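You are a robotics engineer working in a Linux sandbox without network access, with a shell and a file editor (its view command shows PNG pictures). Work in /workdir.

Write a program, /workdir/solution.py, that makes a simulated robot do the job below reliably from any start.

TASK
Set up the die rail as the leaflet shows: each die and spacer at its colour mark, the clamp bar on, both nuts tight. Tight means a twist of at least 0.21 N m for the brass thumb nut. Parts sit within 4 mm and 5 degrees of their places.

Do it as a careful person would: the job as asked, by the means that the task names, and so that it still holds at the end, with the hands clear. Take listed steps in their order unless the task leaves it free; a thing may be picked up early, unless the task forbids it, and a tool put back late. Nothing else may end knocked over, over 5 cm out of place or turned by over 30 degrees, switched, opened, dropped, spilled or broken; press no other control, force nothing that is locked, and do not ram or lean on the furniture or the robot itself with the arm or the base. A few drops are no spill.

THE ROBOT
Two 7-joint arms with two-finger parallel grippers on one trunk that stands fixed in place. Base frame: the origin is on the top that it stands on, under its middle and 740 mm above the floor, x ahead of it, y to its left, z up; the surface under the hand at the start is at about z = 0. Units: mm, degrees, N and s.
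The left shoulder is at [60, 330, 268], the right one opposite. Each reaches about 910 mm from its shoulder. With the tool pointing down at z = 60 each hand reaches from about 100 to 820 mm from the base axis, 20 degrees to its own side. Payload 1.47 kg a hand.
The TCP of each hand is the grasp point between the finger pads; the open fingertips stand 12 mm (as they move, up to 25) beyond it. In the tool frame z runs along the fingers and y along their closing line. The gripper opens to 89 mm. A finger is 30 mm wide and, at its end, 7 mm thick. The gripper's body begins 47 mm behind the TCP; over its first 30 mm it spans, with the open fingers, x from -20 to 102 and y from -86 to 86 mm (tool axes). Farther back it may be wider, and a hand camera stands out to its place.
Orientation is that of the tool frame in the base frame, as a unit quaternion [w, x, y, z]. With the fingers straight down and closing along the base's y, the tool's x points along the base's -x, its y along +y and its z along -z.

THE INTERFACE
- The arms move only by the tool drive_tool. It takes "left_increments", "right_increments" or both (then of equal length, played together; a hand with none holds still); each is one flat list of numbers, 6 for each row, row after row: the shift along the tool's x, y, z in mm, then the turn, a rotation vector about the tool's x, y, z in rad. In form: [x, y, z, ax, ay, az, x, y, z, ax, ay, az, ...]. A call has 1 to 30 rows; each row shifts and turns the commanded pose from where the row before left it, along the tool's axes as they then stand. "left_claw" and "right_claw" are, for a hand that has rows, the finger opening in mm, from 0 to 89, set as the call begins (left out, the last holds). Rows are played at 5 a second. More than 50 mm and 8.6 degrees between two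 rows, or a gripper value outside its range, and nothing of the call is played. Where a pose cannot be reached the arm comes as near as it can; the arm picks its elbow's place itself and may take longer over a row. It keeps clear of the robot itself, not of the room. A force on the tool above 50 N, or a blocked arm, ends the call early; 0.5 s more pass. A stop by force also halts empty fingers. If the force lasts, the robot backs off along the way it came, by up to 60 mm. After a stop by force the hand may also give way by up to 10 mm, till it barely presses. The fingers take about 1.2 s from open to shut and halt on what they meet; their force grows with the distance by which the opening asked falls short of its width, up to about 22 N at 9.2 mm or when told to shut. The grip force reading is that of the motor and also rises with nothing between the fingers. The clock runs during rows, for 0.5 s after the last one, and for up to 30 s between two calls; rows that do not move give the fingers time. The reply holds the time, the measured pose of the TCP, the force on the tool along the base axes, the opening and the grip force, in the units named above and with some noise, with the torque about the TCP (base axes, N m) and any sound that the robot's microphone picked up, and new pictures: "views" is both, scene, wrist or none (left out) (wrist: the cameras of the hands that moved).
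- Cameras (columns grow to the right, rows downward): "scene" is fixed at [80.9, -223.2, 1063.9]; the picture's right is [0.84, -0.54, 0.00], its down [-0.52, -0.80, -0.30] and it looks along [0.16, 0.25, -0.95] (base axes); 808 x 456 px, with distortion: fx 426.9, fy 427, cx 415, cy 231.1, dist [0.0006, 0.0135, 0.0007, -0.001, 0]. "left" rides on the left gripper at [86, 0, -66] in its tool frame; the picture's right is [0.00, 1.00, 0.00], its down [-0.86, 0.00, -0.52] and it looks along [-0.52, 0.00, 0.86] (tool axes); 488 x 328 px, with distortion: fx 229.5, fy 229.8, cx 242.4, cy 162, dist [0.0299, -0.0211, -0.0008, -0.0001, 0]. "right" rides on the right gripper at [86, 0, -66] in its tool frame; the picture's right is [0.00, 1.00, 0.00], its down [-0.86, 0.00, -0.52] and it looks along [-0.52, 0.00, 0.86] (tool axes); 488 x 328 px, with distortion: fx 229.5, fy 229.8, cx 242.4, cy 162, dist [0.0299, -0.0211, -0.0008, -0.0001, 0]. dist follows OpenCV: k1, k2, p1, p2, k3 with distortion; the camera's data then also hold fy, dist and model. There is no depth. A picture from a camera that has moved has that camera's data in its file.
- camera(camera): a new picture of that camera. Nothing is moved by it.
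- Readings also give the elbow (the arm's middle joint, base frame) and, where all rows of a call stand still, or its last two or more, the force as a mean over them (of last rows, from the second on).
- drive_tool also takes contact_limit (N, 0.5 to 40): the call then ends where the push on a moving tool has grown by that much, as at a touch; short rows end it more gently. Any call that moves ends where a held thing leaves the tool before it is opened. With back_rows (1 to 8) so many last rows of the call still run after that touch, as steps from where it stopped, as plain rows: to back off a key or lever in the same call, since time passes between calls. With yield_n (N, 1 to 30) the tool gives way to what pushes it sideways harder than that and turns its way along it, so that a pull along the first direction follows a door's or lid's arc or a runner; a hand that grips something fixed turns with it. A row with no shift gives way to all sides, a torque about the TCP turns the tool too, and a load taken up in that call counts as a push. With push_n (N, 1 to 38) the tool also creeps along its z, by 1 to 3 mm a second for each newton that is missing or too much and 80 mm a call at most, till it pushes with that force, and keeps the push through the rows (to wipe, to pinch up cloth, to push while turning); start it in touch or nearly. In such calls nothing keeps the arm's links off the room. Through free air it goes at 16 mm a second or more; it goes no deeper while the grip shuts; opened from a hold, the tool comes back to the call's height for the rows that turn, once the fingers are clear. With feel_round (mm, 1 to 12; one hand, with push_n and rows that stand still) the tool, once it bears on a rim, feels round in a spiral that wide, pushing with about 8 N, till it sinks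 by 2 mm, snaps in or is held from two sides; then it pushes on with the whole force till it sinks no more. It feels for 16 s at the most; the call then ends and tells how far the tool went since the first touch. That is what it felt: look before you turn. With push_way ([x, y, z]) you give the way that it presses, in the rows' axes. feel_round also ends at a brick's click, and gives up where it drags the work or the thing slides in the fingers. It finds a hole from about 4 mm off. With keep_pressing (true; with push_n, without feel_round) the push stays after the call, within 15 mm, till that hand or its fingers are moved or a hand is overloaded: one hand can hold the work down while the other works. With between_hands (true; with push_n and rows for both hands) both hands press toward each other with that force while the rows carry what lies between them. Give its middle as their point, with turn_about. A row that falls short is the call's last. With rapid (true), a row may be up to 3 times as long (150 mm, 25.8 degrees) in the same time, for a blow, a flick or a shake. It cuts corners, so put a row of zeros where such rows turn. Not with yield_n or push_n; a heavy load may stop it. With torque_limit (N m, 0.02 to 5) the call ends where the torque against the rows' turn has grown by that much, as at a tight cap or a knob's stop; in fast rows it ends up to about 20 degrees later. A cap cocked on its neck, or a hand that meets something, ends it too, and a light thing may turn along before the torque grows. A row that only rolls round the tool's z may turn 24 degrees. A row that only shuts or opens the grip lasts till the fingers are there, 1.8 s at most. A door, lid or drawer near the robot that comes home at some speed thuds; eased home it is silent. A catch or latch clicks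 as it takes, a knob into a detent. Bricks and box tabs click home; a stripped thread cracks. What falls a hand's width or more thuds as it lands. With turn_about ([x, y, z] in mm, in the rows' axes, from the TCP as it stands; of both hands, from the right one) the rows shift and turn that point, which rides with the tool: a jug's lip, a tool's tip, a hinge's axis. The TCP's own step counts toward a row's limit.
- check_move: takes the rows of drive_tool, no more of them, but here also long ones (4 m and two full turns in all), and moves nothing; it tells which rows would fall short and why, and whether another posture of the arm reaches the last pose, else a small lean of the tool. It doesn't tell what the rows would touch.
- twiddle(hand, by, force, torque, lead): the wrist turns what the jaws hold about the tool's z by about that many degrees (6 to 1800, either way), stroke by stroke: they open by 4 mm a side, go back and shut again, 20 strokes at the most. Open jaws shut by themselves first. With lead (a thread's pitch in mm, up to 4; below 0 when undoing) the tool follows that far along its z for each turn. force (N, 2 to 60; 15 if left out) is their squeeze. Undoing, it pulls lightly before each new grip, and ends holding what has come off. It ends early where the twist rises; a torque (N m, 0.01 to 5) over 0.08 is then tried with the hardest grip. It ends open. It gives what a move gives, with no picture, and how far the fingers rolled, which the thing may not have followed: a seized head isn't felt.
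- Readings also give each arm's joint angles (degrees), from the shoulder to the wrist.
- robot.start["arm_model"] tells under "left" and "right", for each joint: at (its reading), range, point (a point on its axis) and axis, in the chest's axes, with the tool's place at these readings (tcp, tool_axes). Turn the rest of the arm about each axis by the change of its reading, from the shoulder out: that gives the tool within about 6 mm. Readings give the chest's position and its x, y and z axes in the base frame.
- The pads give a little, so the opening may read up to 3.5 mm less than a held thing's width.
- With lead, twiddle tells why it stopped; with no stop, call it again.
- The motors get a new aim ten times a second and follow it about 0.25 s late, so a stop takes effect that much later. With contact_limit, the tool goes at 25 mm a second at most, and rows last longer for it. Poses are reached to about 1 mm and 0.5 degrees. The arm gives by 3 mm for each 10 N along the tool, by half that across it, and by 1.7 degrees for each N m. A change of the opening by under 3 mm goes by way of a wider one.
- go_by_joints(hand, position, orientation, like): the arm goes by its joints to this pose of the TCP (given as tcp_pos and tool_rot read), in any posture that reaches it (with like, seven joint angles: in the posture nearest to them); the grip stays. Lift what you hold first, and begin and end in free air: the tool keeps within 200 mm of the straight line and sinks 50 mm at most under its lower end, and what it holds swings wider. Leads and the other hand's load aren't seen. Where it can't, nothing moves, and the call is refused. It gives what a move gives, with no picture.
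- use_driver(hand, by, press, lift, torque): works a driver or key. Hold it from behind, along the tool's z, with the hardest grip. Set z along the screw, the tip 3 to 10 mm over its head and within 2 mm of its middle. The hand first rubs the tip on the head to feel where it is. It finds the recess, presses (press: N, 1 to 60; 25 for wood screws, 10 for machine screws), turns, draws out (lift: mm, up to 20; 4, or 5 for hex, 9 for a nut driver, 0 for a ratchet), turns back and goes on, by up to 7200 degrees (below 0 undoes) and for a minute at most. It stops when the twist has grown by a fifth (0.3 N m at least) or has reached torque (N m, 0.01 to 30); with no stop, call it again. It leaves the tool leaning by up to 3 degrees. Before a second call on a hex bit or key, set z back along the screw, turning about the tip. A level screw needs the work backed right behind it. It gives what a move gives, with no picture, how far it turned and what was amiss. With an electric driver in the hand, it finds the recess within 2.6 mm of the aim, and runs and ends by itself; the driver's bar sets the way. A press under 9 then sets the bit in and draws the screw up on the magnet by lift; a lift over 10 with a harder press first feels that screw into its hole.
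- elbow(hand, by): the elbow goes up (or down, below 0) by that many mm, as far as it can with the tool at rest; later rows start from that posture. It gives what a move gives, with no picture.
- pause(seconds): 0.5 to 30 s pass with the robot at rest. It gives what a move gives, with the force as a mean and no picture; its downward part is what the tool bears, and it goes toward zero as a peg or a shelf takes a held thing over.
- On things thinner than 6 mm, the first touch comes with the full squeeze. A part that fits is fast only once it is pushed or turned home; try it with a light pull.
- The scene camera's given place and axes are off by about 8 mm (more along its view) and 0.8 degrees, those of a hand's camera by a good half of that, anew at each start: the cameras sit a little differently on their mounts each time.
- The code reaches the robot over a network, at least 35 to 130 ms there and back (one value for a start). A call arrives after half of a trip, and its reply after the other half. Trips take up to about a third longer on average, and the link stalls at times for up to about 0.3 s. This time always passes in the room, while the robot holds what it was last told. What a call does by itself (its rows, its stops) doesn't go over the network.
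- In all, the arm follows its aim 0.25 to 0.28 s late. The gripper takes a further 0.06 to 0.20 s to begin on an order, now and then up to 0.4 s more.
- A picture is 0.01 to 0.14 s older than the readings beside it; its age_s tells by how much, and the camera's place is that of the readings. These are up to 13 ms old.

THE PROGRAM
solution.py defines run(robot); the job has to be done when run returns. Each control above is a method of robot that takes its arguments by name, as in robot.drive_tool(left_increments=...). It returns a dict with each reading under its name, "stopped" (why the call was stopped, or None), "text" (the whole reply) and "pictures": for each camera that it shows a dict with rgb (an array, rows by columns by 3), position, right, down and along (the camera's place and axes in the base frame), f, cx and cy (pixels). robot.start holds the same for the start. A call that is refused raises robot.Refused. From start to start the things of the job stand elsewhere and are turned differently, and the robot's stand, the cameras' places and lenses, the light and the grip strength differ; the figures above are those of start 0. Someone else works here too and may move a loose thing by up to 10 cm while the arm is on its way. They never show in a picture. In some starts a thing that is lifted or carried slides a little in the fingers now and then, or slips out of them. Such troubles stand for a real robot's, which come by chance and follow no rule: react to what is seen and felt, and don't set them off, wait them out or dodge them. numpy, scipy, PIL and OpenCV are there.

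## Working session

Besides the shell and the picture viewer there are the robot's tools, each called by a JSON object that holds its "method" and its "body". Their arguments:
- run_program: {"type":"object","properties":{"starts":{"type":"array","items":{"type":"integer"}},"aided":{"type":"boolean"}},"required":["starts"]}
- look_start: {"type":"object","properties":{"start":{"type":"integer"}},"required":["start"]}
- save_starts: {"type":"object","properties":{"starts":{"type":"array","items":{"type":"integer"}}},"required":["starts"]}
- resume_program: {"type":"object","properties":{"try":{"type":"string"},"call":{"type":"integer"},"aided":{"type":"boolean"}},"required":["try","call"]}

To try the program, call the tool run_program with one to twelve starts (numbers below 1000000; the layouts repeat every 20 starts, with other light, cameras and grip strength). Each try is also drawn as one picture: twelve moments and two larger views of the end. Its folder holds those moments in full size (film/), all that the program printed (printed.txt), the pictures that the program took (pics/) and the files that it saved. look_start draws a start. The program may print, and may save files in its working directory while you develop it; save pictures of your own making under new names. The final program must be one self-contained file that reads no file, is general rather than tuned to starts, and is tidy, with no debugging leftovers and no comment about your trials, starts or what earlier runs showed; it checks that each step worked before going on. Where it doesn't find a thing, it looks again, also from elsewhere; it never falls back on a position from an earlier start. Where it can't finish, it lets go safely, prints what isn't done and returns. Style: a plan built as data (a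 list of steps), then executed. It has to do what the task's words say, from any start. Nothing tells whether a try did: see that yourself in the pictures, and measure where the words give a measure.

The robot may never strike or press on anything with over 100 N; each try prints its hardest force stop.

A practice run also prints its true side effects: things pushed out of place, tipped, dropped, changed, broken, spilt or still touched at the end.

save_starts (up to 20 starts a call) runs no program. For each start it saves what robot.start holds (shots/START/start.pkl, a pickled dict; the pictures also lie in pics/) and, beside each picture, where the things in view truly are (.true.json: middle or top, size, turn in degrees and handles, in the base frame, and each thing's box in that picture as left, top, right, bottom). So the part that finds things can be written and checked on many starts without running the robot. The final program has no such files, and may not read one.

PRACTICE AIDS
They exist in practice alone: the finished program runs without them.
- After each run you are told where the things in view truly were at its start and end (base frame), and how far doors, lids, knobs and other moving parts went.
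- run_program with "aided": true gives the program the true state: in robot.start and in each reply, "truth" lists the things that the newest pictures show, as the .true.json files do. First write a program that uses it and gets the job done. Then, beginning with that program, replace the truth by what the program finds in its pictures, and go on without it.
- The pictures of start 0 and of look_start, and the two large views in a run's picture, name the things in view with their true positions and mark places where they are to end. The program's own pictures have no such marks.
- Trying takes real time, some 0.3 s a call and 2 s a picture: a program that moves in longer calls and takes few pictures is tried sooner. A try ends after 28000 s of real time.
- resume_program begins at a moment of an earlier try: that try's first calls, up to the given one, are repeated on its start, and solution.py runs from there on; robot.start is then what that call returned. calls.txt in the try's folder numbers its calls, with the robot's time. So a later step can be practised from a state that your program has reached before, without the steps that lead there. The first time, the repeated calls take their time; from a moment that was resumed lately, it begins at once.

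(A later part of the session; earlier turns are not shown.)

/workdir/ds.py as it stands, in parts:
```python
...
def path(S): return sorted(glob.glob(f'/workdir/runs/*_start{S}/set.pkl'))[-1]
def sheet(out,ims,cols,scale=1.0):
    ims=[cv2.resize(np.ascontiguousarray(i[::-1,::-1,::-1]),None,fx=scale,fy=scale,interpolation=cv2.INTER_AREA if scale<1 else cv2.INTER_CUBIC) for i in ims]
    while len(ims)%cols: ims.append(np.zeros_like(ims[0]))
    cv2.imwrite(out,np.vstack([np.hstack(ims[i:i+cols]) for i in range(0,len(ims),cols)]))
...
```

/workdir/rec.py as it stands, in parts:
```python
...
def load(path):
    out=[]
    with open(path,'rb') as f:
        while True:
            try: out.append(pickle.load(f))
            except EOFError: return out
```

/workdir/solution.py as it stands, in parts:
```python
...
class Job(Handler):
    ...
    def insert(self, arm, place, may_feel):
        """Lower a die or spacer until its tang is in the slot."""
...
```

{"method": "run_program", "body": {"starts": [120,121,122,123,124,125,126,127]}}

```text
start 120: the program ran to its end; ended at 1277 s after 649 calls; force stops 0; side effects: none; picture: runs/045_start120/film.png
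truly, at the start (base frame, mm): green-marked die middle [136.0, 125.0, 26.0], turned 169.0 degrees; gap spacer middle [302.0, 349.0, 30.0], turned -94.0 degrees; purple-marked die middle [377.0, 343.0, 36.0], turned -94.0 degrees; white-marked die middle [446.0, 220.0, 26.0], turned -54.0 degrees; yellow-marked die middle [308.0, -404.0, 26.0], turned 15.0 degrees; blue-marked die middle [285.0, -309.0, 36.0], turned -86.0 degrees; gap spacer middle [459.0, -400.0, 20.0], turned -177.0 degrees; red-marked die middle [562.0, -326.0, 26.0], turned -180.0 degrees; clamp bar middle [429.0, -23.0, 36.0], turned -92.0 degrees; brass thumb nut middle [496.0, 48.0, 11.0], turned 37.0 degrees; brass thumb nut middle [495.0, -133.0, 11.0], turned -1.0 degrees; die block middle [322.0, -307.0, 10.0], turned -86.0 degrees; bar rest middle [458.0, -24.0, 8.0], turned -92.0 degrees; leaflet middle [629.0, -10.0, 133.0], turned -90.0 degrees; die block middle [339.0, 346.0, 10.0], turned -94.0 degrees
truly, at the end (base frame, mm): green-marked die middle [325.0, -41.0, 40.0], turned 90.0 degrees; gap spacer middle [325.0, 41.0, 34.0], turned -90.0 degrees; purple-marked die middle [325.0, -141.0, 40.0], turned -90.0 degrees; white-marked die middle [325.0, 69.0, 40.0], turned -90.0 degrees; yellow-marked die middle [325.0, -104.0, 40.0], turned 90.0 degrees; blue-marked die middle [325.0, 111.0, 40.0], turned -90.0 degrees; gap spacer middle [325.0, -74.0, 34.0], turned -90.0 degrees; red-marked die middle [325.0, 1.0, 40.0], turned -90.0 degrees; clamp bar middle [300.0, -11.0, 54.0], turned -90.0 degrees; brass thumb nut middle [299.0, 177.0, 50.0], turned 16.0 degrees; brass thumb nut middle [299.0, -197.0, 50.0], turned -33.0 degrees; die block middle [340.0, 346.0, 10.0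], turned -94.0 degrees; die block middle [322.0, -307.0, 10.0], turned -86.0 degrees
seat part 5, the green die: no longer in its place: green die
The die rail is set up.

start 121: the program ran to its end; ended at 463 s after 177 calls; force stops 0; side effects: none; picture: runs/045_start121/film.png
truly, at the start (base frame, mm): green-marked die middle [294.0, 284.0, 24.0], turned -168.0 degrees; gap spacer middle [341.0, 450.0, 20.0], turned -7.0 degrees; purple-marked die middle [405.0, 466.0, 26.0], turned -42.0 degrees; white-marked die middle [481.0, 226.0, 26.0], turned -44.0 degrees; yellow-marked die middle [220.0, -199.0, 26.0], turned 102.0 degrees; blue-marked die middle [347.0, -265.0, 36.0], turned -90.0 degrees; gap spacer middle [419.0, -365.0, 20.0], turned -7.0 degrees; red-marked die middle [579.0, -243.0, 26.0], turned 65.0 degrees; clamp bar middle [392.0, 80.0, 35.0], turned -82.0 degrees; brass thumb nut middle [473.0, 167.0, 11.0], turned 154.0 degrees; brass thumb nut middle [477.0, 23.0, 17.0], turned -33.0 degrees; leaflet middle [622.0, 42.0, 133.0], turned -91.0 degrees; bar rest middle [435.0, 55.0, 8.0], turned -90.0 degrees; die block middle [385.0, -265.0, 10.0], turned -90.0 degrees; die block middle [385.0, 346.0, 10.0], turned -90.0 degrees
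truly, at the end (base frame, mm): green-marked die middle [294.0, 284.0, 24.0], turned -168.0 degrees; gap spacer middle [325.0, 91.0, 34.0], turned -90.0 degrees; purple-marked die middle [405.0, 466.0, 26.0], turned -42.0 degrees; white-marked die middle [325.0, 119.0, 40.0], turned -90.0 degrees; yellow-marked die middle [220.0, -199.0, 26.0], turned 102.0 degrees; blue-marked die middle [325.0, 161.0, 40.0], turned -90.0 degrees; gap spacer middle [419.0, -365.0, 20.0], turned -7.0 degrees; red-marked die middle [643.0, -238.0, 24.0], turned 66.0 degrees; clamp bar middle [392.0, 80.0, 35.0], turned -82.0 degrees; brass thumb nut middle [473.0, 167.0, 11.0], turned 154.0 degrees; brass thumb nut middle [477.0, 23.0, 17.0], turned -33.0 degrees; die block middle [385.0, 346.0, 10.0], turned -90.0 degrees
seat part 4, the red die: no longer in its place: red die
seat part 4, the red die: no clear way for the right arm
seat part 4, the red die: no place to put the red die down
seat part 4, the red die: no place to put the red die down
seat part 4, the red die: no place to put the red die down
seat part 4, the red die: no place to put the red die down
seat part 4, the red die: no place to put the red die down
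seat part 4, the red die: no place to put the red die down
Not done: seat part 4, the red die; seat part 5, the green die; seat part 6, the spacer; seat part 7, the yellow die; seat part 8, the purple die; lay the clamp bar on; screw the first nut tight; screw the second nut tight; bring the hands clear

start 122: the program ran to its end; ended at 1132 s after 396 calls; force stops 0; side effects: none; picture: runs/045_start122/film.png
truly, at the start (base frame, mm): green-marked die middle [335.0, 514.0, 26.0], turned -12.0 degrees; gap spacer middle [407.0, 486.0, 20.0], turned -121.0 degrees; purple-marked die middle [372.0, 384.0, 36.0], turned -90.0 degrees; white-marked die middle [547.0, 452.0, 26.0], turned 88.0 degrees; yellow-marked die middle [161.0, -196.0, 26.0], turned -168.0 degrees; blue-marked die middle [389.0, -330.0, 26.0], turned -58.0 degrees; gap spacer middle [415.0, -220.0, 30.0], turned -88.0 degrees; red-marked die middle [592.0, -222.0, 26.0], turned 149.0 degrees; clamp bar middle [419.0, 114.0, 36.0], turned -93.0 degrees; brass thumb nut middle [478.0, 147.0, 17.0], turned -93.0 degrees; brass thumb nut middle [489.0, 64.0, 17.0], turned 37.0 degrees; die block middle [334.0, 384.0, 10.0], turned -90.0 degrees; leaflet middle [623.0, 57.0, 133.0], turned -91.0 degrees; die block middle [378.0, -222.0, 10.0], turned -88.0 degrees; bar rest middle [448.0, 113.0, 8.0], turned -93.0 degrees
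truly, at the end (base frame, mm): green-marked die middle [325.0, 59.0, 40.0], turned -90.0 degrees; gap spacer middle [325.0, 141.0, 34.0], turned 90.0 degrees; purple-marked die middle [325.0, -41.0, 40.0], turned -90.0 degrees; white-marked die middle [325.0, 169.0, 40.0], turned 90.0 degrees; yellow-marked die middle [325.0, -4.0, 40.0], turned -90.0 degrees; blue-marked die middle [325.0, 211.0, 40.0], turned 90.0 degrees; gap spacer middle [325.0, 26.0, 34.0], turned -90.0 degrees; red-marked die middle [325.0, 101.0, 40.0], turned -90.0 degrees; clamp bar middle [299.0, 89.0, 54.0], turned -90.0 degrees; brass thumb nut middle [299.0, 277.0, 50.0], turned -93.0 degrees; brass thumb nut middle [299.0, -97.0, 50.0], turned -61.0 degrees; die block middle [334.0, 384.0, 10.0], turned -90.0 degrees
The die rail is set up.

start 123: the program ran to its end; ended at 1139 s after 436 calls; force stops 0; side effects: none; picture: runs/045_start123/film.png
truly, at the start (base frame, mm): green-marked die middle [262.0, 327.0, 25.0], turned -31.0 degrees; gap spacer middle [275.0, 466.0, 20.0], turned 91.0 degrees; purple-marked die middle [419.0, 518.0, 26.0], turned 69.0 degrees; white-marked die middle [522.0, 501.0, 26.0], turned 169.0 degrees; yellow-marked die middle [157.0, -43.0, 26.0], turned -19.0 degrees; blue-marked die middle [244.0, -244.0, 36.0], turned -94.0 degrees; gap spacer middle [335.0, -305.0, 19.0], turned 176.0 degrees; red-marked die middle [475.0, -139.0, 26.0], turned -103.0 degrees; clamp bar middle [388.0, 67.0, 22.0], turned 86.0 degrees; brass thumb nut middle [494.0, 234.0, 11.0], turned 119.0 degrees; brass thumb nut middle [479.0, 28.0, 17.0], turned -94.0 degrees; bar rest middle [453.0, 65.0, 8.0], turned -94.0 degrees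; leaflet middle [629.0, 90.0, 133.0], turned -90.0 degrees; die block middle [385.0, 396.0, 10.0], turned -90.0 degrees; die block middle [282.0, -246.0, 10.0], turned -94.0 degrees
truly, at the end (base frame, mm): green-marked die middle [325.0, 59.0, 40.0], turned 90.0 degrees; gap spacer middle [325.0, 141.0, 34.0], turned 90.0 degrees; purple-marked die middle [325.0, -41.0, 40.0], turned -90.0 degrees; white-marked die middle [325.0, 169.0, 40.0], turned -90.0 degrees; yellow-marked die middle [325.0, -4.0, 40.0], turned 90.0 degrees; blue-marked die middle [325.0, 211.0, 40.0], turned -90.0 degrees; gap spacer middle [325.0, 26.0, 34.0], turned -90.0 degrees; red-marked die middle [325.0, 101.0, 40.0], turned -90.0 degrees; clamp bar middle [299.0, 89.0, 54.0], turned 90.0 degrees; brass thumb nut middle [300.0, 277.0, 50.0], turned 152.0 degrees; brass thumb nut middle [300.0, -97.0, 50.0], turned -164.0 degrees; die block middle [385.0, 396.0, 10.0], turned -90.0 degrees
The die rail is set up.

start 124: the program ran to its end; ended at 3083 s after 1404 calls; force stops 0; side effects: none; picture: runs/045_start124/film.png
truly, at the start (base frame, mm): green-marked die middle [153.0, 168.0, 26.0], turned 138.0 degrees; gap spacer middle [331.0, 302.0, 20.0], turned -115.0 degrees; purple-marked die middle [374.0, 126.0, 25.0], turned 4.0 degrees; white-marked die middle [545.0, 251.0, 13.0], turned -3.0 degrees; yellow-marked die middle [163.0, -260.0, 26.0], turned -35.0 degrees; blue-marked die middle [258.0, -345.0, 26.0], turned 0.0 degrees; gap spacer middle [469.0, -330.0, 19.0], turned -157.0 degrees; red-marked die middle [520.0, -347.0, 18.0], turned 172.0 degrees; clamp bar middle [410.0, -110.0, 36.0], turned -90.0 degrees; brass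 thumb nut middle [497.0, 13.0, 11.0], turned 89.0 degrees; brass thumb nut middle [487.0, -165.0, 17.0], turned 150.0 degrees; die block middle [386.0, 184.0, 10.0], turned -86.0 degrees; die block middle [380.0, -432.0, 10.0], turned -93.0 degrees; bar rest middle [439.0, -110.0, 8.0], turned -90.0 degrees; leaflet middle [633.0, -107.0, 133.0], turned -91.0 degrees
truly, at the end (base frame, mm): green-marked die middle [325.0, -141.0, 40.0], turned 90.0 degrees; gap spacer middle [325.0, -174.0, 34.0], turned -90.0 degrees; purple-marked die middle [325.0, -241.0, 40.0], turned -90.0 degrees; white-marked die middle [325.0, -31.0, 40.0], turned -90.0 degrees; yellow-marked die middle [325.0, -204.0, 40.0], turned -90.0 degrees; blue-marked die middle [325.0, 11.0, 40.0], turned 90.0 degrees; gap spacer middle [325.0, -59.0, 34.0], turned -90.0 degrees; red-marked die middle [325.0, -99.0, 40.0], turned -90.0 degrees; clamp bar middle [299.0, -109.0, 54.0], turned -90.0 degrees; brass thumb nut middle [299.0, 77.0, 50.0], turned 114.0 degrees; brass thumb nut middle [300.0, -660.0, 11.0], turned -45.0 degrees; die block middle [380.0, -433.0, 10.0], turned -93.0 degrees
seat part 1, the blue die: no longer in its place: blue die
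seat part 1, the blue die: the blue die slipped out of the fingers
seat part 1, the blue die: the blue die slipped out of the fingers
seat part 2, the white die: no longer in its place: white die
seat part 4, the red die: the right hand met something
seat part 4, the red die: the left hand met something
seat part 4, the red die: the right hand met something
seat part 4, the red die: the left hand met something
seat part 7, the yellow die: no grip on the yellow die
screw the second nut tight: the thumb nut slipped out of the fingers
screw the second nut tight: the thumb nut could not be brought into a useful grip
screw the second nut tight: the thumb nut could not be brought into a useful grip
screw the second nut tight: the thumb nut could not be brought into a useful grip
screw the second nut tight: the thumb nut could not be brought into a useful grip
screw the second nut tight: the thumb nut slipped out of the fingers
screw the second nut tight: the thumb nut could not be brought into a useful grip
screw the second nut tight: the thumb nut could not be brought into a useful grip
Not done: screw the second nut tight; bring the hands clear

start 125: the program ran to its end; ended at 1295 s after 606 calls; force stops 0; side effects: none; picture: runs/045_start125/film.png
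truly, at the start (base frame, mm): green-marked die middle [175.0, 247.0, 26.0], turned 83.0 degrees; gap spacer middle [279.0, 381.0, 20.0], turned 117.0 degrees; purple-marked die middle [395.0, 346.0, 24.0], turned -18.0 degrees; white-marked die middle [586.0, 308.0, 26.0], turned 50.0 degrees; yellow-marked die middle [136.0, -213.0, 26.0], turned -103.0 degrees; blue-marked die middle [342.0, -342.0, 36.0], turned -90.0 degrees; gap spacer middle [413.0, -408.0, 19.0], turned -160.0 degrees; red-marked die middle [563.0, -276.0, 26.0], turned -71.0 degrees; clamp bar middle [426.0, -38.0, 36.0], turned -91.0 degrees; brass thumb nut middle [494.0, 87.0, 11.0], turned 16.0 degrees; brass thumb nut middle [477.0, -118.0, 11.0], turned -94.0 degrees; die block middle [379.0, 283.0, 10.0], turned -91.0 degrees; leaflet middle [629.0, -3.0, 133.0], turned -90.0 degrees; bar rest middle [455.0, -38.0, 8.0], turned -91.0 degrees; die block middle [379.0, -342.0, 10.0], turned -90.0 degrees
truly, at the end (base frame, mm): green-marked die middle [325.0, -41.0, 40.0], turned 90.0 degrees; gap spacer middle [325.0, 41.0, 34.0], turned 90.0 degrees; purple-marked die middle [325.0, -141.0, 40.0], turned -90.0 degrees; white-marked die middle [325.0, 69.0, 40.0], turned 90.0 degrees; yellow-marked die middle [325.0, -104.0, 40.0], turned 90.0 degrees; blue-marked die middle [325.0, 111.0, 40.0], turned -90.0 degrees; gap spacer middle [325.0, -74.0, 34.0], turned -90.0 degrees; red-marked die middle [325.0, 1.0, 40.0], turned -90.0 degrees; clamp bar middle [299.0, -11.0, 54.0], turned -90.0 degrees; brass thumb nut middle [299.0, 177.0, 50.0], turned 34.0 degrees; brass thumb nut middle [299.0, -197.0, 50.0], turned -133.0 degrees; die block middle [379.0, -342.0, 10.0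], turned -90.0 degrees
The die rail is set up.

start 126: the program ran to its end; ended at 1206 s after 742 calls; force stops 0; side effects: none; picture: runs/045_start126/film.png
truly, at the start (base frame, mm): green-marked die middle [178.0, 235.0, 26.0], turned -58.0 degrees; gap spacer middle [272.0, 280.0, 20.0], turned -28.0 degrees; purple-marked die middle [335.0, 279.0, 26.0], turned 83.0 degrees; white-marked die middle [423.0, 248.0, 26.0], turned -15.0 degrees; yellow-marked die middle [82.0, -199.0, 26.0], turned 106.0 degrees; blue-marked die middle [288.0, -355.0, 26.0], turned 167.0 degrees; gap spacer middle [413.0, -346.0, 20.0], turned -70.0 degrees; red-marked die middle [459.0, -247.0, 36.0], turned -87.0 degrees; clamp bar middle [356.0, 30.0, 36.0], turned -88.0 degrees; brass thumb nut middle [406.0, -21.0, 17.0], turned 125.0 degrees; brass thumb nut middle [425.0, -75.0, 11.0], turned -161.0 degrees; leaflet middle [580.0, 32.0, 133.0], turned -88.0 degrees; bar rest middle [385.0, 31.0, 8.0], turned -88.0 degrees; die block middle [335.0, 345.0, 10.0], turned -90.0 degrees; die block middle [347.0, -254.0, 10.0], turned -87.0 degrees
truly, at the end (base frame, mm): green-marked die middle [275.0, 9.0, 40.0], turned -90.0 degrees; gap spacer middle [275.0, 91.0, 34.0], turned 90.0 degrees; purple-marked die middle [275.0, -91.0, 40.0], turned 90.0 degrees; white-marked die middle [275.0, 119.0, 40.0], turned -90.0 degrees; yellow-marked die middle [275.0, -54.0, 40.0], turned -90.0 degrees; blue-marked die middle [275.0, 161.0, 40.0], turned -90.0 degrees; gap spacer middle [275.0, -24.0, 34.0], turned -90.0 degrees; red-marked die middle [275.0, 51.0, 40.0], turned -90.0 degrees; clamp bar middle [248.0, 40.0, 54.0], turned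 -90.0 degrees; brass thumb nut middle [249.0, 227.0, 50.0], turned 136.0 degrees; brass thumb nut middle [249.0, -147.0, 50.0], turned 137.0 degrees; die block middle [335.0, 345.0, 10.0], turned -90.0 degrees
The die rail is set up.

start 127: the program ran to its end; ended at 1488 s after 682 calls; force stops 0; side effects: none; picture: runs/045_start127/film.png
truly, at the start (base frame, mm): green-marked die middle [211.0, 179.0, 26.0], turned -54.0 degrees; gap spacer middle [262.0, 239.0, 15.0], turned -96.0 degrees; purple-marked die middle [331.0, 344.0, 36.0], turned -94.0 degrees; white-marked die middle [451.0, 260.0, 26.0], turned -112.0 degrees; yellow-marked die middle [100.0, -177.0, 26.0], turned -40.0 degrees; blue-marked die middle [300.0, -270.0, 20.0], turned 25.0 degrees; gap spacer middle [464.0, -347.0, 30.0], turned -85.0 degrees; red-marked die middle [416.0, -252.0, 26.0], turned -147.0 degrees; clamp bar middle [419.0, -2.0, 36.0], turned -93.0 degrees; brass thumb nut middle [491.0, 107.0, 11.0], turned -143.0 degrees; brass thumb nut middle [465.0, 45.0, 17.0], turned 64.0 degrees; die block middle [426.0, -350.0, 10.0], turned -85.0 degrees; leaflet middle [629.0, -10.0, 133.0], turned -90.0 degrees; bar rest middle [448.0, -3.0, 8.0], turned -93.0 degrees; die block middle [294.0, 347.0, 10.0], turned -94.0 degrees
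truly, at the end (base frame, mm): green-marked die middle [325.0, -41.0, 40.0], turned -90.0 degrees; gap spacer middle [325.0, -74.0, 34.0], turned -90.0 degrees; purple-marked die middle [325.0, -141.0, 40.0], turned -90.0 degrees; white-marked die middle [325.0, 69.0, 40.0], turned -90.0 degrees; yellow-marked die middle [325.0, -105.0, 40.0], turned -90.0 degrees; blue-marked die middle [325.0, 111.0, 40.0], turned 90.0 degrees; gap spacer middle [325.0, 41.0, 34.0], turned -90.0 degrees; red-marked die middle [325.0, 1.0, 40.0], turned -90.0 degrees; clamp bar middle [298.0, -9.0, 54.0], turned -90.0 degrees; brass thumb nut middle [299.0, 177.0, 50.0], turned -132.0 degrees; brass thumb nut middle [299.0, -197.0, 50.0], turned -16.0 degrees; die block middle [426.0, -350.0, 10.0], turned -85.0 degrees; die block middle [294.0, 347.0, 10.0], turned -95.0 degrees
seat part 6, the spacer: no longer in its place: spacer
seat part 7, the yellow die: the yellow die slipped out of the fingers
The die rail is set up.
```

```bash
cd /workdir; ls runs/045_start121 | head; ls runs/045_start121/pics | tail -30 | tr '\n' ' '; tail -45 runs/045_start121/calls.txt | cut -c1-260
```

```text
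calls.txt
film
film.png
pics
printed.txt
solution.py
131_right.json 131_right.png 137_right.json 137_right.png 139_right.json 139_right.png 150_right.json 150_right.png 156_left.json 156_left.png 161_left.json 161_left.png 163_left.json 163_left.png 175_left.json 175_left.png 179_right.json 179_right.png 185_right.json 185_right.png 187_right.json 187_right.png 190_right.json 190_right.png 193_right.json 193_right.png 198_right.json 198_right.png 204_right.json 204_right.png 133 350.8 s go_by_joints
134 351.6 s drive_tool
135 353.4 s drive_tool
136 356.0 s drive_tool
137 361.8 s drive_tool
138 363.0 s drive_tool
139 365.2 s drive_tool
140 366.8 s drive_tool
141 368.6 s drive_tool
142 371.6 s drive_tool
143 372.8 s drive_tool
144 373.6 s drive_tool
145 376.3 s go_by_joints
146 381.9 s go_by_joints
147 384.5 s drive_tool
148 385.3 s drive_tool
149 387.1 s drive_tool
150 389.9 s drive_tool
151 391.6 s drive_tool
152 393.3 s go_by_joints
153 394.1 s drive_tool
154 400.0 s go_by_joints
155 400.8 s drive_tool
156 402.5 s go_by_joints
157 403.9 s go_by_joints
158 404.7 s drive_tool
159 408.6 s go_by_joints
160 410.4 s go_by_joints
161 411.1 s drive_tool
162 414.8 s go_by_joints
163 423.9 s go_by_joints
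164 427.8 s drive_tool
165 428.6 s drive_tool
166 431.9 s drive_tool
167 434.1 s drive_tool
168 436.3 s drive_tool
169 438.5 s drive_tool
170 439.3 s drive_tool
171 449.5 s drive_tool
172 451.5 s drive_tool
173 454.5 s drive_tool
174 456.1 s drive_tool
175 458.1 s go_by_joints
176 460.2 s go_by_joints
177 462.6 s go_by_joints
```

View /workdir/runs/045_start121/film.png

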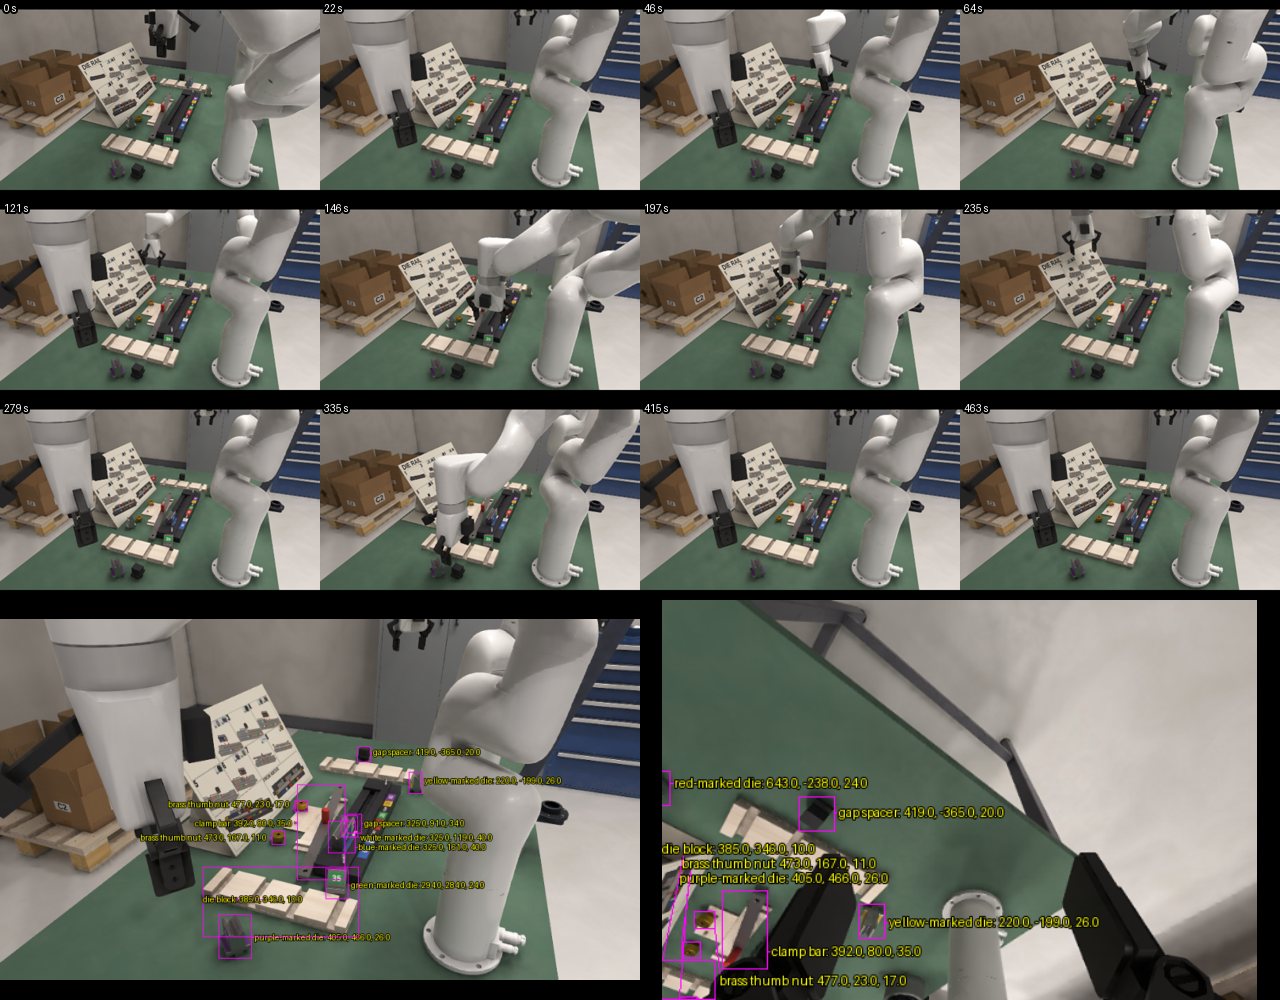

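```bash
cd /workdir; cat runs/045_start121/pics/204_right.json | head -c 900; echo; cat > t42.py <<'E'
"""camera positions of an unaided run's pictures"""
import sys,glob,json,numpy as np
np.set_printoptions(precision=0,suppress=True)
for f in sorted(glob.glob(sys.argv[1]+'/pics/*.json'),key=lambda f:int(f.split('/')[-1].split('_')[0])):
    n=int(f.split('/')[-1].split('_')[0])
    if int(sys.argv[2])<=n<=int(sys.argv[3]):
        c=json.load(open(f))
        if 'position' not in c: continue
        R=np.transpose([c['right'],c['down'],c['along']]); M=np.transpose([(0,1,0),(-0.8559,0,-0.5172),(-0.5172,0,0.8559)])
        T=R@M.T; p=np.array(c['position'])-T@(86.4,0,-66.1)
        print(f.split('/')[-1][:-5],'tcp',p,'lean %.0f'%np.degrees(np.arccos(-T[2,2])),end=' | ')
E
python3 t42.py runs/045_start121 170 210; echo; echo; python3 t42.py runs/045_start124 0 3000
```

```text
{"position": [724.5, -203.0, 209.9], "right": [0.7669, -0.3428, -0.5425], "down": [-0.2587, -0.9388, 0.2274], "along": [-0.5872, -0.034, -0.8087], "f": 229.5, "cx": 242.4, "cy": 162.0, "fy": 229.8, "dist": [0.0299, -0.0211, -0.0008, -0.0001, 0], "model": "radial", "age_s": 0.016}
175_left tcp [325.  91. 123.] lean nan | 179_right tcp [ 580. -243.   93.] lean nan | 185_right tcp [ 551. -294.  194.] lean 3 | 187_right tcp [ 564. -186.  194.] lean 3 | 190_right tcp [ 654. -252.  132.] lean 15 | 193_right tcp [ 671. -253.  129.] lean 9 | 198_right tcp [ 673. -265.   82.] lean 37 | 204_right tcp [ 655. -244.  137.] lean 36 | 

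000_left tcp [387.  66. 333.] lean nan | 000_scene tcp [  63.  -21. 1003.] lean 38 | 000_right tcp [ 351. -302.  349.] lean nan | 004_left tcp [381. 514. 321.] lean 25 | 006_left tcp [207. 370. 321.] lean 22 | 009_left tcp [471. 177. 321.] lean 28 | 011_left tcp [219.  55. 321.] lean 25 | 015_right tcp [219. -55. 321.] lean 25 | 018_right tcp [ 470. -177.  321.] lean 28 | 020_right tcp [ 206. -369.  321.] lean 22 | 023_right tcp [ 380. -515.  321.] lean 25 | 025_right tcp [ 292. -185.  130.] lean 5 | 028_right tcp [ 301. -146.  158.] lean 10 | 031_right tcp [ 294. -128.  158.] lean 15 | 036_left tcp [295. -29. 130.] lean 5 | 038_left tcp [303. -67. 158.] lean 10 | 041_left tcp [296. -88. 159.] lean 15 | 047_right tcp [ 261. -350.  124.] lean 3 | 050_right tcp [ 276. -325.  120.] lean 9 | 055_left tcp [519.  18. 165.] lean 9 | 058_left tcp [521.   3. 165.] lean 9 | 061_left tcp [364. 119. 127.] lean 3 | 063_left tcp [377. 118. 127.] lean 3 | 066_left tcp [158. 173. 124.] lean 3 | 068_left tcp [159. 144. 120.] lean 9 | 071_left tcp [333. 296. 118.] lean 3 | 073_left tcp [335. 308. 119.] lean 3 | 077_right tcp [ 467. -337.  119.] lean 3 | 081_right tcp [ 459. -309.  116.] lean 9 | 084_right tcp [528.  -2. 162.] lean 3 | 086_right tcp [501.  13. 152.] lean 9 | 093_left tcp [519.  67. 167.] lean 3 | 097_left tcp [498. 105. 158.] lean 9 | 103_right tcp [ 481. -166.  114.] lean 3 | 106_right tcp [ 487. -134.  159.] lean 3 | 112_left tcp [492.  13. 108.] lean 3 | 116_left tcp [485.  14. 108.] lean 15 | 122_right tcp [ 525. -176.  171.] lean 3 | 125_right tcp [ 504. -146.  162.] lean 9 | 131_left tcp [529.  31. 163.] lean 3 | 133_left tcp [529.  31. 163.] lean 3 | 137_left tcp [385. 516. 322.] lean 25 | 139_left tcp [199. 371. 321.] lean 22 | 141_left tcp [480. 179. 320.] lean 28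 | 143_left tcp [221.  54. 322.] lean 25 | 148_right tcp [226. -59. 321.] lean 25 | 150_right tcp [ 480. -179.  320.] lean 28 | 152_right tcp [ 198. -371.  321.] lean 22 | 154_right tcp [ 383. -516.  321.] lean 25 | 158_left tcp [377. 516. 322.] lean 25 | 160_left tcp [212. 364. 321.] lean 22 | 162_left tcp [456. 183. 321.] lean 28 | 164_left tcp [218.  56. 321.] lean 25 | 167_right tcp [216. -55. 321.] lean 25 | 170_right tcp [ 455. -182.  321.] lean 28 | 172_right tcp [ 210. -363.  321.] lean 22 | 174_right tcp [ 376. -515.  321.] lean 25 | 180_left tcp [ 520. -150.  114.] lean 36 | 187_right tcp [ 524. -220.  194.] lean 3 | 190_right tcp [ 524. -118.  194.] lean 3 | 192_right tcp [ 548. -255.  128.] lean 3 | 194_right tcp [ 558. -264.  128.] lean 3 | 196_right tcp [ 561. -280.  123.] lean 3 | 198_right tcp [ 551. -273.  123.] lean 3 | 201_right tcp [ 506. -336.  125.] lean 3 | 203_right tcp [ 516. -344.  125.] lean 3 | 206_left tcp [384. 516. 321.] lean 25 | 209_left tcp [199. 371. 321.] lean 22 | 211_left tcp [480. 180. 320.] lean 28 | 213_left tcp [220.  55. 321.] lean 25 | 216_right tcp [225. -60. 322.] lean 25 | 219_right tcp [ 480. -179.  320.] lean 28 | 221_right tcp [ 198. -371.  321.] lean 22 | 223_right tcp [ 384. -516.  321.] lean 25 | 225_right tcp [ 253. -355.  126.] lean 3 | 227_right tcp [ 281. -363.  122.] lean 9 | 263_left tcp [ 258. -345.   90.] lean 0 | 272_right tcp [ 308. -374.  194.] lean 3 | 275_right tcp [ 228. -294.  194.] lean 3 | 277_right tcp [ 255. -339.  125.] lean 3 | 279_right tcp [ 284. -338.  122.] lean 9 | 320_left tcp [ 259. -345.   94.] lean 0 | 330_right tcp [ 308. -374.  194.] lean 3 | 332_right tcp [ 228. -294.  194.] lean 3 | 334_right tcp [ 275. -361.  123.] lean 3 | 336_right tcp [ 305. -361.  119.] lean 9 | 363_right tcp [ 269.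 -414.   75.] lean 46 | 368_right tcp [ 276. -383.  135.] lean 47 | 371_right tcp [314.   9. 138.] lean 15 | 382_right tcp [302.  12. 119.] lean 15 | 388_right tcp [492.  58. 103.] lean 60 | 396_left tcp [483.  63. 194.] lean 3 | 398_left tcp [566. 173. 178.] lean 9 | 400_left tcp [544. 269. 116.] lean 3 | 402_left tcp [545. 255. 117.] lean 3 | 407_left tcp [592. 282.  66.] lean 44 | 412_left tcp [566. 264. 127.] lean 45 | 414_left tcp [490. 341. 142.] lean 45 | 423_left tcp [503. 367. 123.] lean 3 | 425_left tcp [504. 354. 123.] lean 3 | 429_left tcp [499. 359.  94.] lean 0 | 434_left tcp [499. 358. 141.] lean nan | 436_left tcp [325. -38. 142.] lean nan | 447_left tcp [326. -33. 124.] lean nan | 452_right tcp [ 478. -370.   82.] lean 33 | 458_right tcp [ 468. -348.  135.] lean 34 | 460_right tcp [324. -69. 141.] lean nan | 470_right tcp [325. -66. 123.] lean nan | 474_right tcp [ 526. -306.   73.] lean 43 | 484_left tcp [ 527. -305.   73.] lean 43 | 493_right tcp [ 525. -305.   73.] lean 43 | 503_left tcp [ 527. -309.   72.] lean 44 | 512_right tcp [ 525. -309.   73.] lean 43 | 517_right tcp [ 520. -341.  132.] lean 44 | 521_right tcp [ 508. -620.  119.] lean 60 | 529_right tcp [ 523. -594.  123.] lean 3 | 531_right tcp [ 522. -607.  123.] lean 3 | 535_right tcp [ 520. -599.   94.] lean nan | 540_right tcp [ 521. -599.  141.] lean nan | 542_right tcp [ 325. -102.  141.] lean 1 | 553_right tcp [325. -98. 123.] lean nan | 582_right tcp [152. 169.  94.] lean 0 | 587_right tcp [153. 168. 141.] lean nan | 590_right tcp [ 324. -145.  141.] lean nan | 600_right tcp [ 324. -140.  124.] lean nan | 605_right tcp [331. 303.  94.] lean nan | 610_right tcp [331. 302. 141.] lean 0 | 612_right tcp [ 325. -176.  141.] lean nan | 623_right tcp [ 325. -173.  125.] lean nan | 626_left tcp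 [490.  19. 194.] lean 3 | 628_left tcp [562.  91. 194.] lean 3 | 631_left tcp [384. 124. 121.] lean 3 | 633_left tcp [386. 112. 121.] lean 3 | 636_left tcp [601. 238. 127.] lean 3 | 638_left tcp [599. 250. 126.] lean 3 | 641_right tcp [405. -66. 128.] lean 3 | 643_right tcp [400. -54. 128.] lean 3 | 646_left tcp [385. 516. 321.] lean 25 | 648_left tcp [199. 372. 321.] lean 22 | 650_left tcp [480. 180. 321.] lean 28 | 652_left tcp [220.  55. 321.] lean 25 | 655_right tcp [226. -60. 322.] lean 25 | 658_right tcp [ 480. -180.  320.] lean 28 | 660_right tcp [ 198. -371.  321.] lean 22 | 662_right tcp [ 383. -516.  321.] lean 25 | 664_right tcp [ 163. -247.  123.] lean 15 | 667_right tcp [ 186. -247.  121.] lean 9 | 716_right tcp [ 177. -239.   76.] lean 30 | 721_right tcp [ 164. -257.  130.] lean 30 | 723_right tcp [163. -58. 129.] lean 30 | 731_right tcp [166. -55. 123.] lean 3 | 733_right tcp [153. -58. 123.] lean 3 | 763_left tcp [161. -60.  91.] lean nan | 768_left tcp [161. -60. 138.] lean nan | 770_left tcp [ 326. -209.  137.] lean nan | 781_left tcp [ 327. -205.  121.] lean nan | 786_left tcp [378.  87.  81.] lean 36 | 791_left tcp [376. 113. 137.] lean 36 | 793_left tcp [ 326. -241.  141.] lean nan | 800_left tcp [ 326. -239.  123.] lean 0 | 805_right tcp [ 405. -110.   95.] lean nan | 811_right tcp [ 405. -110.  126.] lean nan | 813_right tcp [ 296. -110.  128.] lean nan | 820_right tcp [ 292. -109.  128.] lean 1 | 825_left tcp [499.  13.  78.] lean nan | 830_left tcp [499.  14. 125.] lean nan | 832_left tcp [300.  77. 125.] lean nan | 844_left tcp [302.  78. 129.] lean 1 | 909_left tcp [ 488. -164.   84.] lean nan | 918_right tcp [ 528. -206.  194.] lean 3 | 920_right tcp [ 486. -105.  194.] lean 3 | 922_right tcp [ 514. -111.  107.] lean 3 | 924_right tcp [ 519.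 -122.  107.] lean 3 | 929_right tcp [ 515. -118.   75.] lean nan | 934_right tcp [ 514. -118.  121.] lean 2 | 936_right tcp [ 401. -599.  122.] lean nan | 943_right tcp [ 406. -596.  108.] lean 3 | 945_right tcp [ 398. -606.  108.] lean 3 | 949_right tcp [ 399. -601.   76.] lean 2 | 954_right tcp [ 400. -600.  124.] lean 1 | 956_right tcp [ 400. -600.  123.] lean nan | 963_right tcp [ 406. -603.  108.] lean 3 | 965_right tcp [ 393. -602.  108.] lean 3 | 970_right tcp [ 399. -599.   75.] lean 0 | 975_right tcp [ 399. -599.  122.] lean 1 | 977_right tcp [ 400. -600.  123.] lean nan | 984_right tcp [ 400. -607.  108.] lean 3 | 986_right tcp [ 404. -595.  108.] lean 3 | 990_right tcp [ 400. -601.   75.] lean 1 | 995_right tcp [ 399. -600.  123.] lean 1 | 997_right tcp [ 400. -599.  123.] lean nan | 1004_right tcp [ 406. -603.  108.] lean 3 | 1006_right tcp [ 393. -601.  107.] lean 3 | 1011_right tcp [ 399. -600.   76.] lean 1 | 1016_right tcp [ 399. -600.  123.] lean 1 | 1018_right tcp [ 400. -599.  123.] lean nan | 1025_right tcp [ 400. -606.  108.] lean 3 | 1027_right tcp [ 405. -595.  108.] lean 3 | 1031_right tcp [ 399. -601.   75.] lean 1 | 1036_right tcp [ 400. -601.  122.] lean 1 | 1038_right tcp [ 400. -600.  122.] lean nan | 1045_right tcp [ 407. -600.  108.] lean 3 | 1047_right tcp [ 395. -605.  108.] lean 3 | 1051_right tcp [ 398. -601.   76.] lean 2 | 1057_right tcp [ 400. -600.  122.] lean 1 | 1059_right tcp [ 400. -599.  122.] lean 0 | 1066_right tcp [ 407. -603.  108.] lean 3 | 1068_right tcp [ 394. -602.  108.] lean 3 | 1072_right tcp [ 399. -600.   74.] lean nan | 1077_right tcp [ 399. -600.  121.] lean nan | 1079_right tcp [ 400. -600.  122.] lean 0 | 1086_right tcp [ 404. -605.  108.] lean 3 | 1088_right tcp [ 401. -593.  108.] lean 3 | 1092_right tcp [ 399.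 -601.   76.] lean 1 | 1097_right tcp [ 399. -600.  123.] lean nan | 1099_right tcp [ 400. -600.  122.] lean 0 | 1107_right tcp [ 406. -596.  108.] lean 3 | 1109_right tcp [ 398. -607.  108.] lean 3 | 1113_right tcp [ 398. -601.   76.] lean 2 | 1118_right tcp [ 399. -599.  122.] lean 2 | 1120_right tcp [ 400. -600.  123.] lean nan | 1127_right tcp [ 406. -603.  108.] lean 3 | 1129_right tcp [ 394. -601.  108.] lean 3 | 1133_right tcp [ 400. -600.   76.] lean 0 | 1138_right tcp [ 400. -600.  123.] lean 1 | 1140_right tcp [ 400. -600.  122.] lean 1 | 1147_right tcp [ 400. -606.  108.] lean 3 | 1149_right tcp [ 405. -595.  109.] lean 3 | 1154_right tcp [ 399. -601.   75.] lean 2 | 1159_right tcp [ 399. -600.  123.] lean 1 | 1161_right tcp [ 400. -600.  123.] lean nan | 1168_right tcp [ 407. -600.  108.] lean 3 | 1170_right tcp [ 395. -605.  108.] lean 3 | 1174_right tcp [ 399. -601.   76.] lean 2 | 1179_right tcp [ 401. -600.  122.] lean 0 | 1181_right tcp [ 400. -599.  123.] lean nan | 1188_right tcp [ 406. -603.  108.] lean 3 | 1190_right tcp [ 394. -601.  107.] lean 3 | 1194_right tcp [ 400. -600.   75.] lean nan | 1199_right tcp [ 400. -601.  123.] lean 1 | 1201_right tcp [ 400. -600.  122.] lean 0 | 1209_right tcp [ 400. -606.  108.] lean 3 | 1211_right tcp [ 405. -595.  108.] lean 3 | 1215_right tcp [ 399. -602.   75.] lean 2 | 1220_right tcp [ 399. -601.  123.] lean 2 | 1222_right tcp [ 400. -599.  122.] lean nan | 1229_right tcp [ 400. -606.  108.] lean 3 | 1231_right tcp [ 405. -595.  108.] lean 3 | 1235_right tcp [ 400. -602.   75.] lean 1 | 1240_right tcp [ 399. -601.  123.] lean 1 | 1242_right tcp [ 400. -600.  123.] lean nan | 1249_right tcp [ 407. -600.  108.] lean 3 | 1251_right tcp [ 395. -604.  108.] lean 3 | 1255_right tcp [ 398. -602.   76.] lean 3 | 1261_right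 tcp [ 401. -600.  122.] lean 1 | 1263_right tcp [ 400. -599.  122.] lean nan | 1270_right tcp [ 403. -606.  108.] lean 3 | 1272_right tcp [ 402. -593.  108.] lean 3 | 1276_right tcp [ 399. -600.   76.] lean nan | 1281_right tcp [ 400. -600.  123.] lean 1 | 1283_right tcp [ 400. -599.  123.] lean nan | 1290_right tcp [ 407. -600.  108.] lean 3 | 1292_right tcp [ 395. -604.  108.] lean 3 | 1296_right tcp [ 397. -601.   75.] lean 3 | 1304_right tcp [ 415. -657.  194.] lean 3 | 1306_right tcp [ 429. -549.  194.] lean 3 | 1308_right tcp [ 406. -593.  107.] lean 3 | 1310_right tcp [ 405. -606.  106.] lean 3 | 1314_right tcp [ 400. -601.   76.] lean 1 | 1319_right tcp [ 400. -599.  123.] lean 1 | 1322_right tcp [ 299. -659.  123.] lean nan | 1329_right tcp [ 307. -660.  108.] lean 3 | 1331_right tcp [ 295. -665.  108.] lean 3 | 1335_right tcp [ 297. -661.   75.] lean 2 | 1340_right tcp [ 300. -660.  122.] lean nan | 1342_right tcp [ 300. -660.  122.] lean nan | 1349_right tcp [ 307. -659.  109.] lean 3 | 1351_right tcp [ 296. -664.  108.] lean 3 | 1355_right tcp [ 298. -662.   76.] lean 3 | 1360_right tcp [ 300. -659.  124.] lean 1 | 1362_right tcp [ 300. -659.  123.] lean nan | 1369_right tcp [ 306. -663.  108.] lean 3 | 1371_right tcp [ 293. -661.  107.] lean 3 | 1375_right tcp [ 299. -660.   75.] lean 1 | 1380_right tcp [ 299. -661.  122.] lean 0 | 1383_right tcp [ 300. -659.  122.] lean nan | 1390_right tcp [ 306. -663.  109.] lean 3 | 1392_right tcp [ 293. -662.  108.] lean 3 | 1396_right tcp [ 299. -660.   76.] lean 1 | 1401_right tcp [ 299. -659.  122.] lean 1 | 1403_right tcp [ 300. -659.  121.] lean nan | 1410_right tcp [ 300. -666.  107.] lean 3 | 1412_right tcp [ 305. -655.  108.] lean 3 | 1416_right tcp [ 300. -660.   75.] lean 1 | 1421_right tcp [ 299. -661.  125.]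 lean 3 | 1423_right tcp [ 300. -660.  123.] lean nan | 1430_right tcp [ 297. -666.  108.] lean 3 | 1432_right tcp [ 306. -657.  108.] lean 3 | 1436_right tcp [ 297. -663.   76.] lean 3 | 1441_right tcp [ 298. -661.  122.] lean 2 | 1443_right tcp [ 300. -659.  122.] lean nan | 1451_right tcp [ 306. -663.  108.] lean 3 | 1453_right tcp [ 294. -661.  108.] lean 3 | 1457_right tcp [ 300. -660.   75.] lean nan | 1462_right tcp [ 301. -660.  124.] lean 2 | 1464_right tcp [ 300. -660.  123.] lean nan | 1471_right tcp [ 297. -665.  108.] lean 3 | 1473_right tcp [ 307. -658.  108.] lean 3 | /workdir/t42.py:11: RuntimeWarning: invalid value encountered in arccos
  print(f.split('/')[-1][:-5],'tcp',p,'lean %.0f'%np.degrees(np.arccos(-T[2,2])),end=' | ')
/workdir/t42.py:11: RuntimeWarning: invalid value encountered in arccos
  print(f.split('/')[-1][:-5],'tcp',p,'lean %.0f'%np.degrees(np.arccos(-T[2,2])),end=' | ')
```

View /workdir/runs/045_start124/film.png

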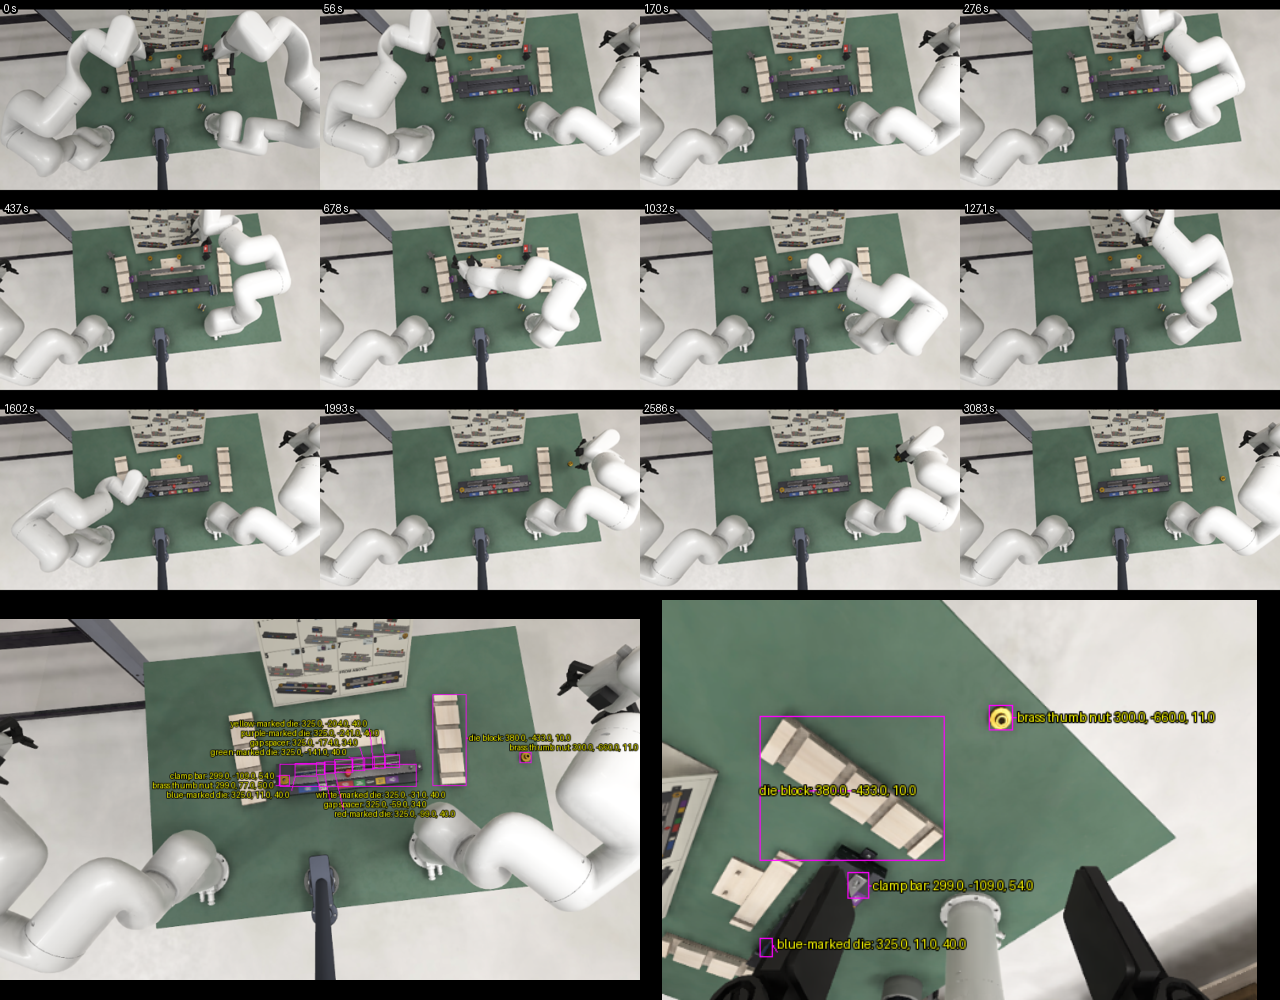

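```bash
cd /workdir; printf "import sys; sys.path.insert(0,'/workdir')\nfrom devrun import *\ndef run(robot): play(robot,last=5)\n" > solution.py; cat ds.py | head -30; python3 - <<'E'
import sys; sys.path.insert(0,'/workdir')
from ds import sheet
from PIL import Image; import numpy as np,glob
ims=[np.array(Image.open(glob.glob('/workdir/runs/045_start124/pics/%03d_*.png'%n)[0]).convert('RGB')) for n in (9,18,55,93,122,180,388,474,924)]
sheet('/workdir/view/a.png',ims,3,1.15)
E
```

```text
"""Development only: load a recorded set of views."""
import pickle,types,glob,numpy as np,cv2
import core
from core import *
np.set_printoptions(precision=2,suppress=True,linewidth=160)
def load(path):
    d=pickle.load(open(path,'rb'))
    arms={s:type('A',(),dict(side=s,mount=MOUNT))() for s in('left','right')}
    views=[]
    import rec
    reads=[r for n,kw,r in rec.load(path.replace('set.pkl','rec.pkl')) if n=='drive_tool']
    for v,r in zip(d['views'],reads):
        v['tool']=frame(v['given'][:3,:3]@MOUNT[:3,:3].T,r[v['arm']+'_tcp_pos']); v['hands'][0]=(v['hands'][0][0],v['tool'])
        o=View.__new__(View); o.__dict__.update(v); o.arm=arms[v['arm']]
        o.robot=[Thing('hand',gripper(w),p) for w,p in v['hands']]+[Thing('link',LINK,shift(b[:3])) for b in v['balls']]; views.append(o)
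    return views,d['truth'],arms
def path(S): return sorted(glob.glob(f'/workdir/runs/*_start{S}/set.pkl'))[-1]
def sheet(out,ims,cols,scale=1.0):
    ims=[cv2.resize(np.ascontiguousarray(i[::-1,::-1,::-1]),None,fx=scale,fy=scale,interpolation=cv2.INTER_AREA if scale<1 else cv2.INTER_CUBIC) for i in ims]
    while len(ims)%cols: ims.append(np.zeros_like(ims[0]))
    cv2.imwrite(out,np.vstack([np.hstack(ims[i:i+cols]) for i in range(0,len(ims),cols)]))
def overlay(view,things,k=3,crop=None,at=None):
    im=cv2.resize(view.rgb,None,fx=k,fy=k,interpolation=cv2.INTER_CUBIC); im=(255*(im/255.)**.8).astype(np.uint8)
    for t in things:
        if t.pose is None: continue
        vis=t.shape.seen_edges(apply(inv(t.pose),view.eye)); p,z=view.project(apply(t.pose,t.shape.outline[0][vis]))
        for u in p[(z>10)&(abs(p).max(1)<2000)]: cv2.circle(im,tuple(((u+.5)*k-.5).round().astype(int).tolist()),1 if k>1 else 0,(255,60,255),-1)
    if crop:
        c=np.clip(view.project(at)[0],crop/2,np.array(view.size)-crop/2); a=((c-crop/2)*k).astype(int); im=im[a[1]:a[1]+crop*k,a[0]:a[0]+crop*k]
    return im
```

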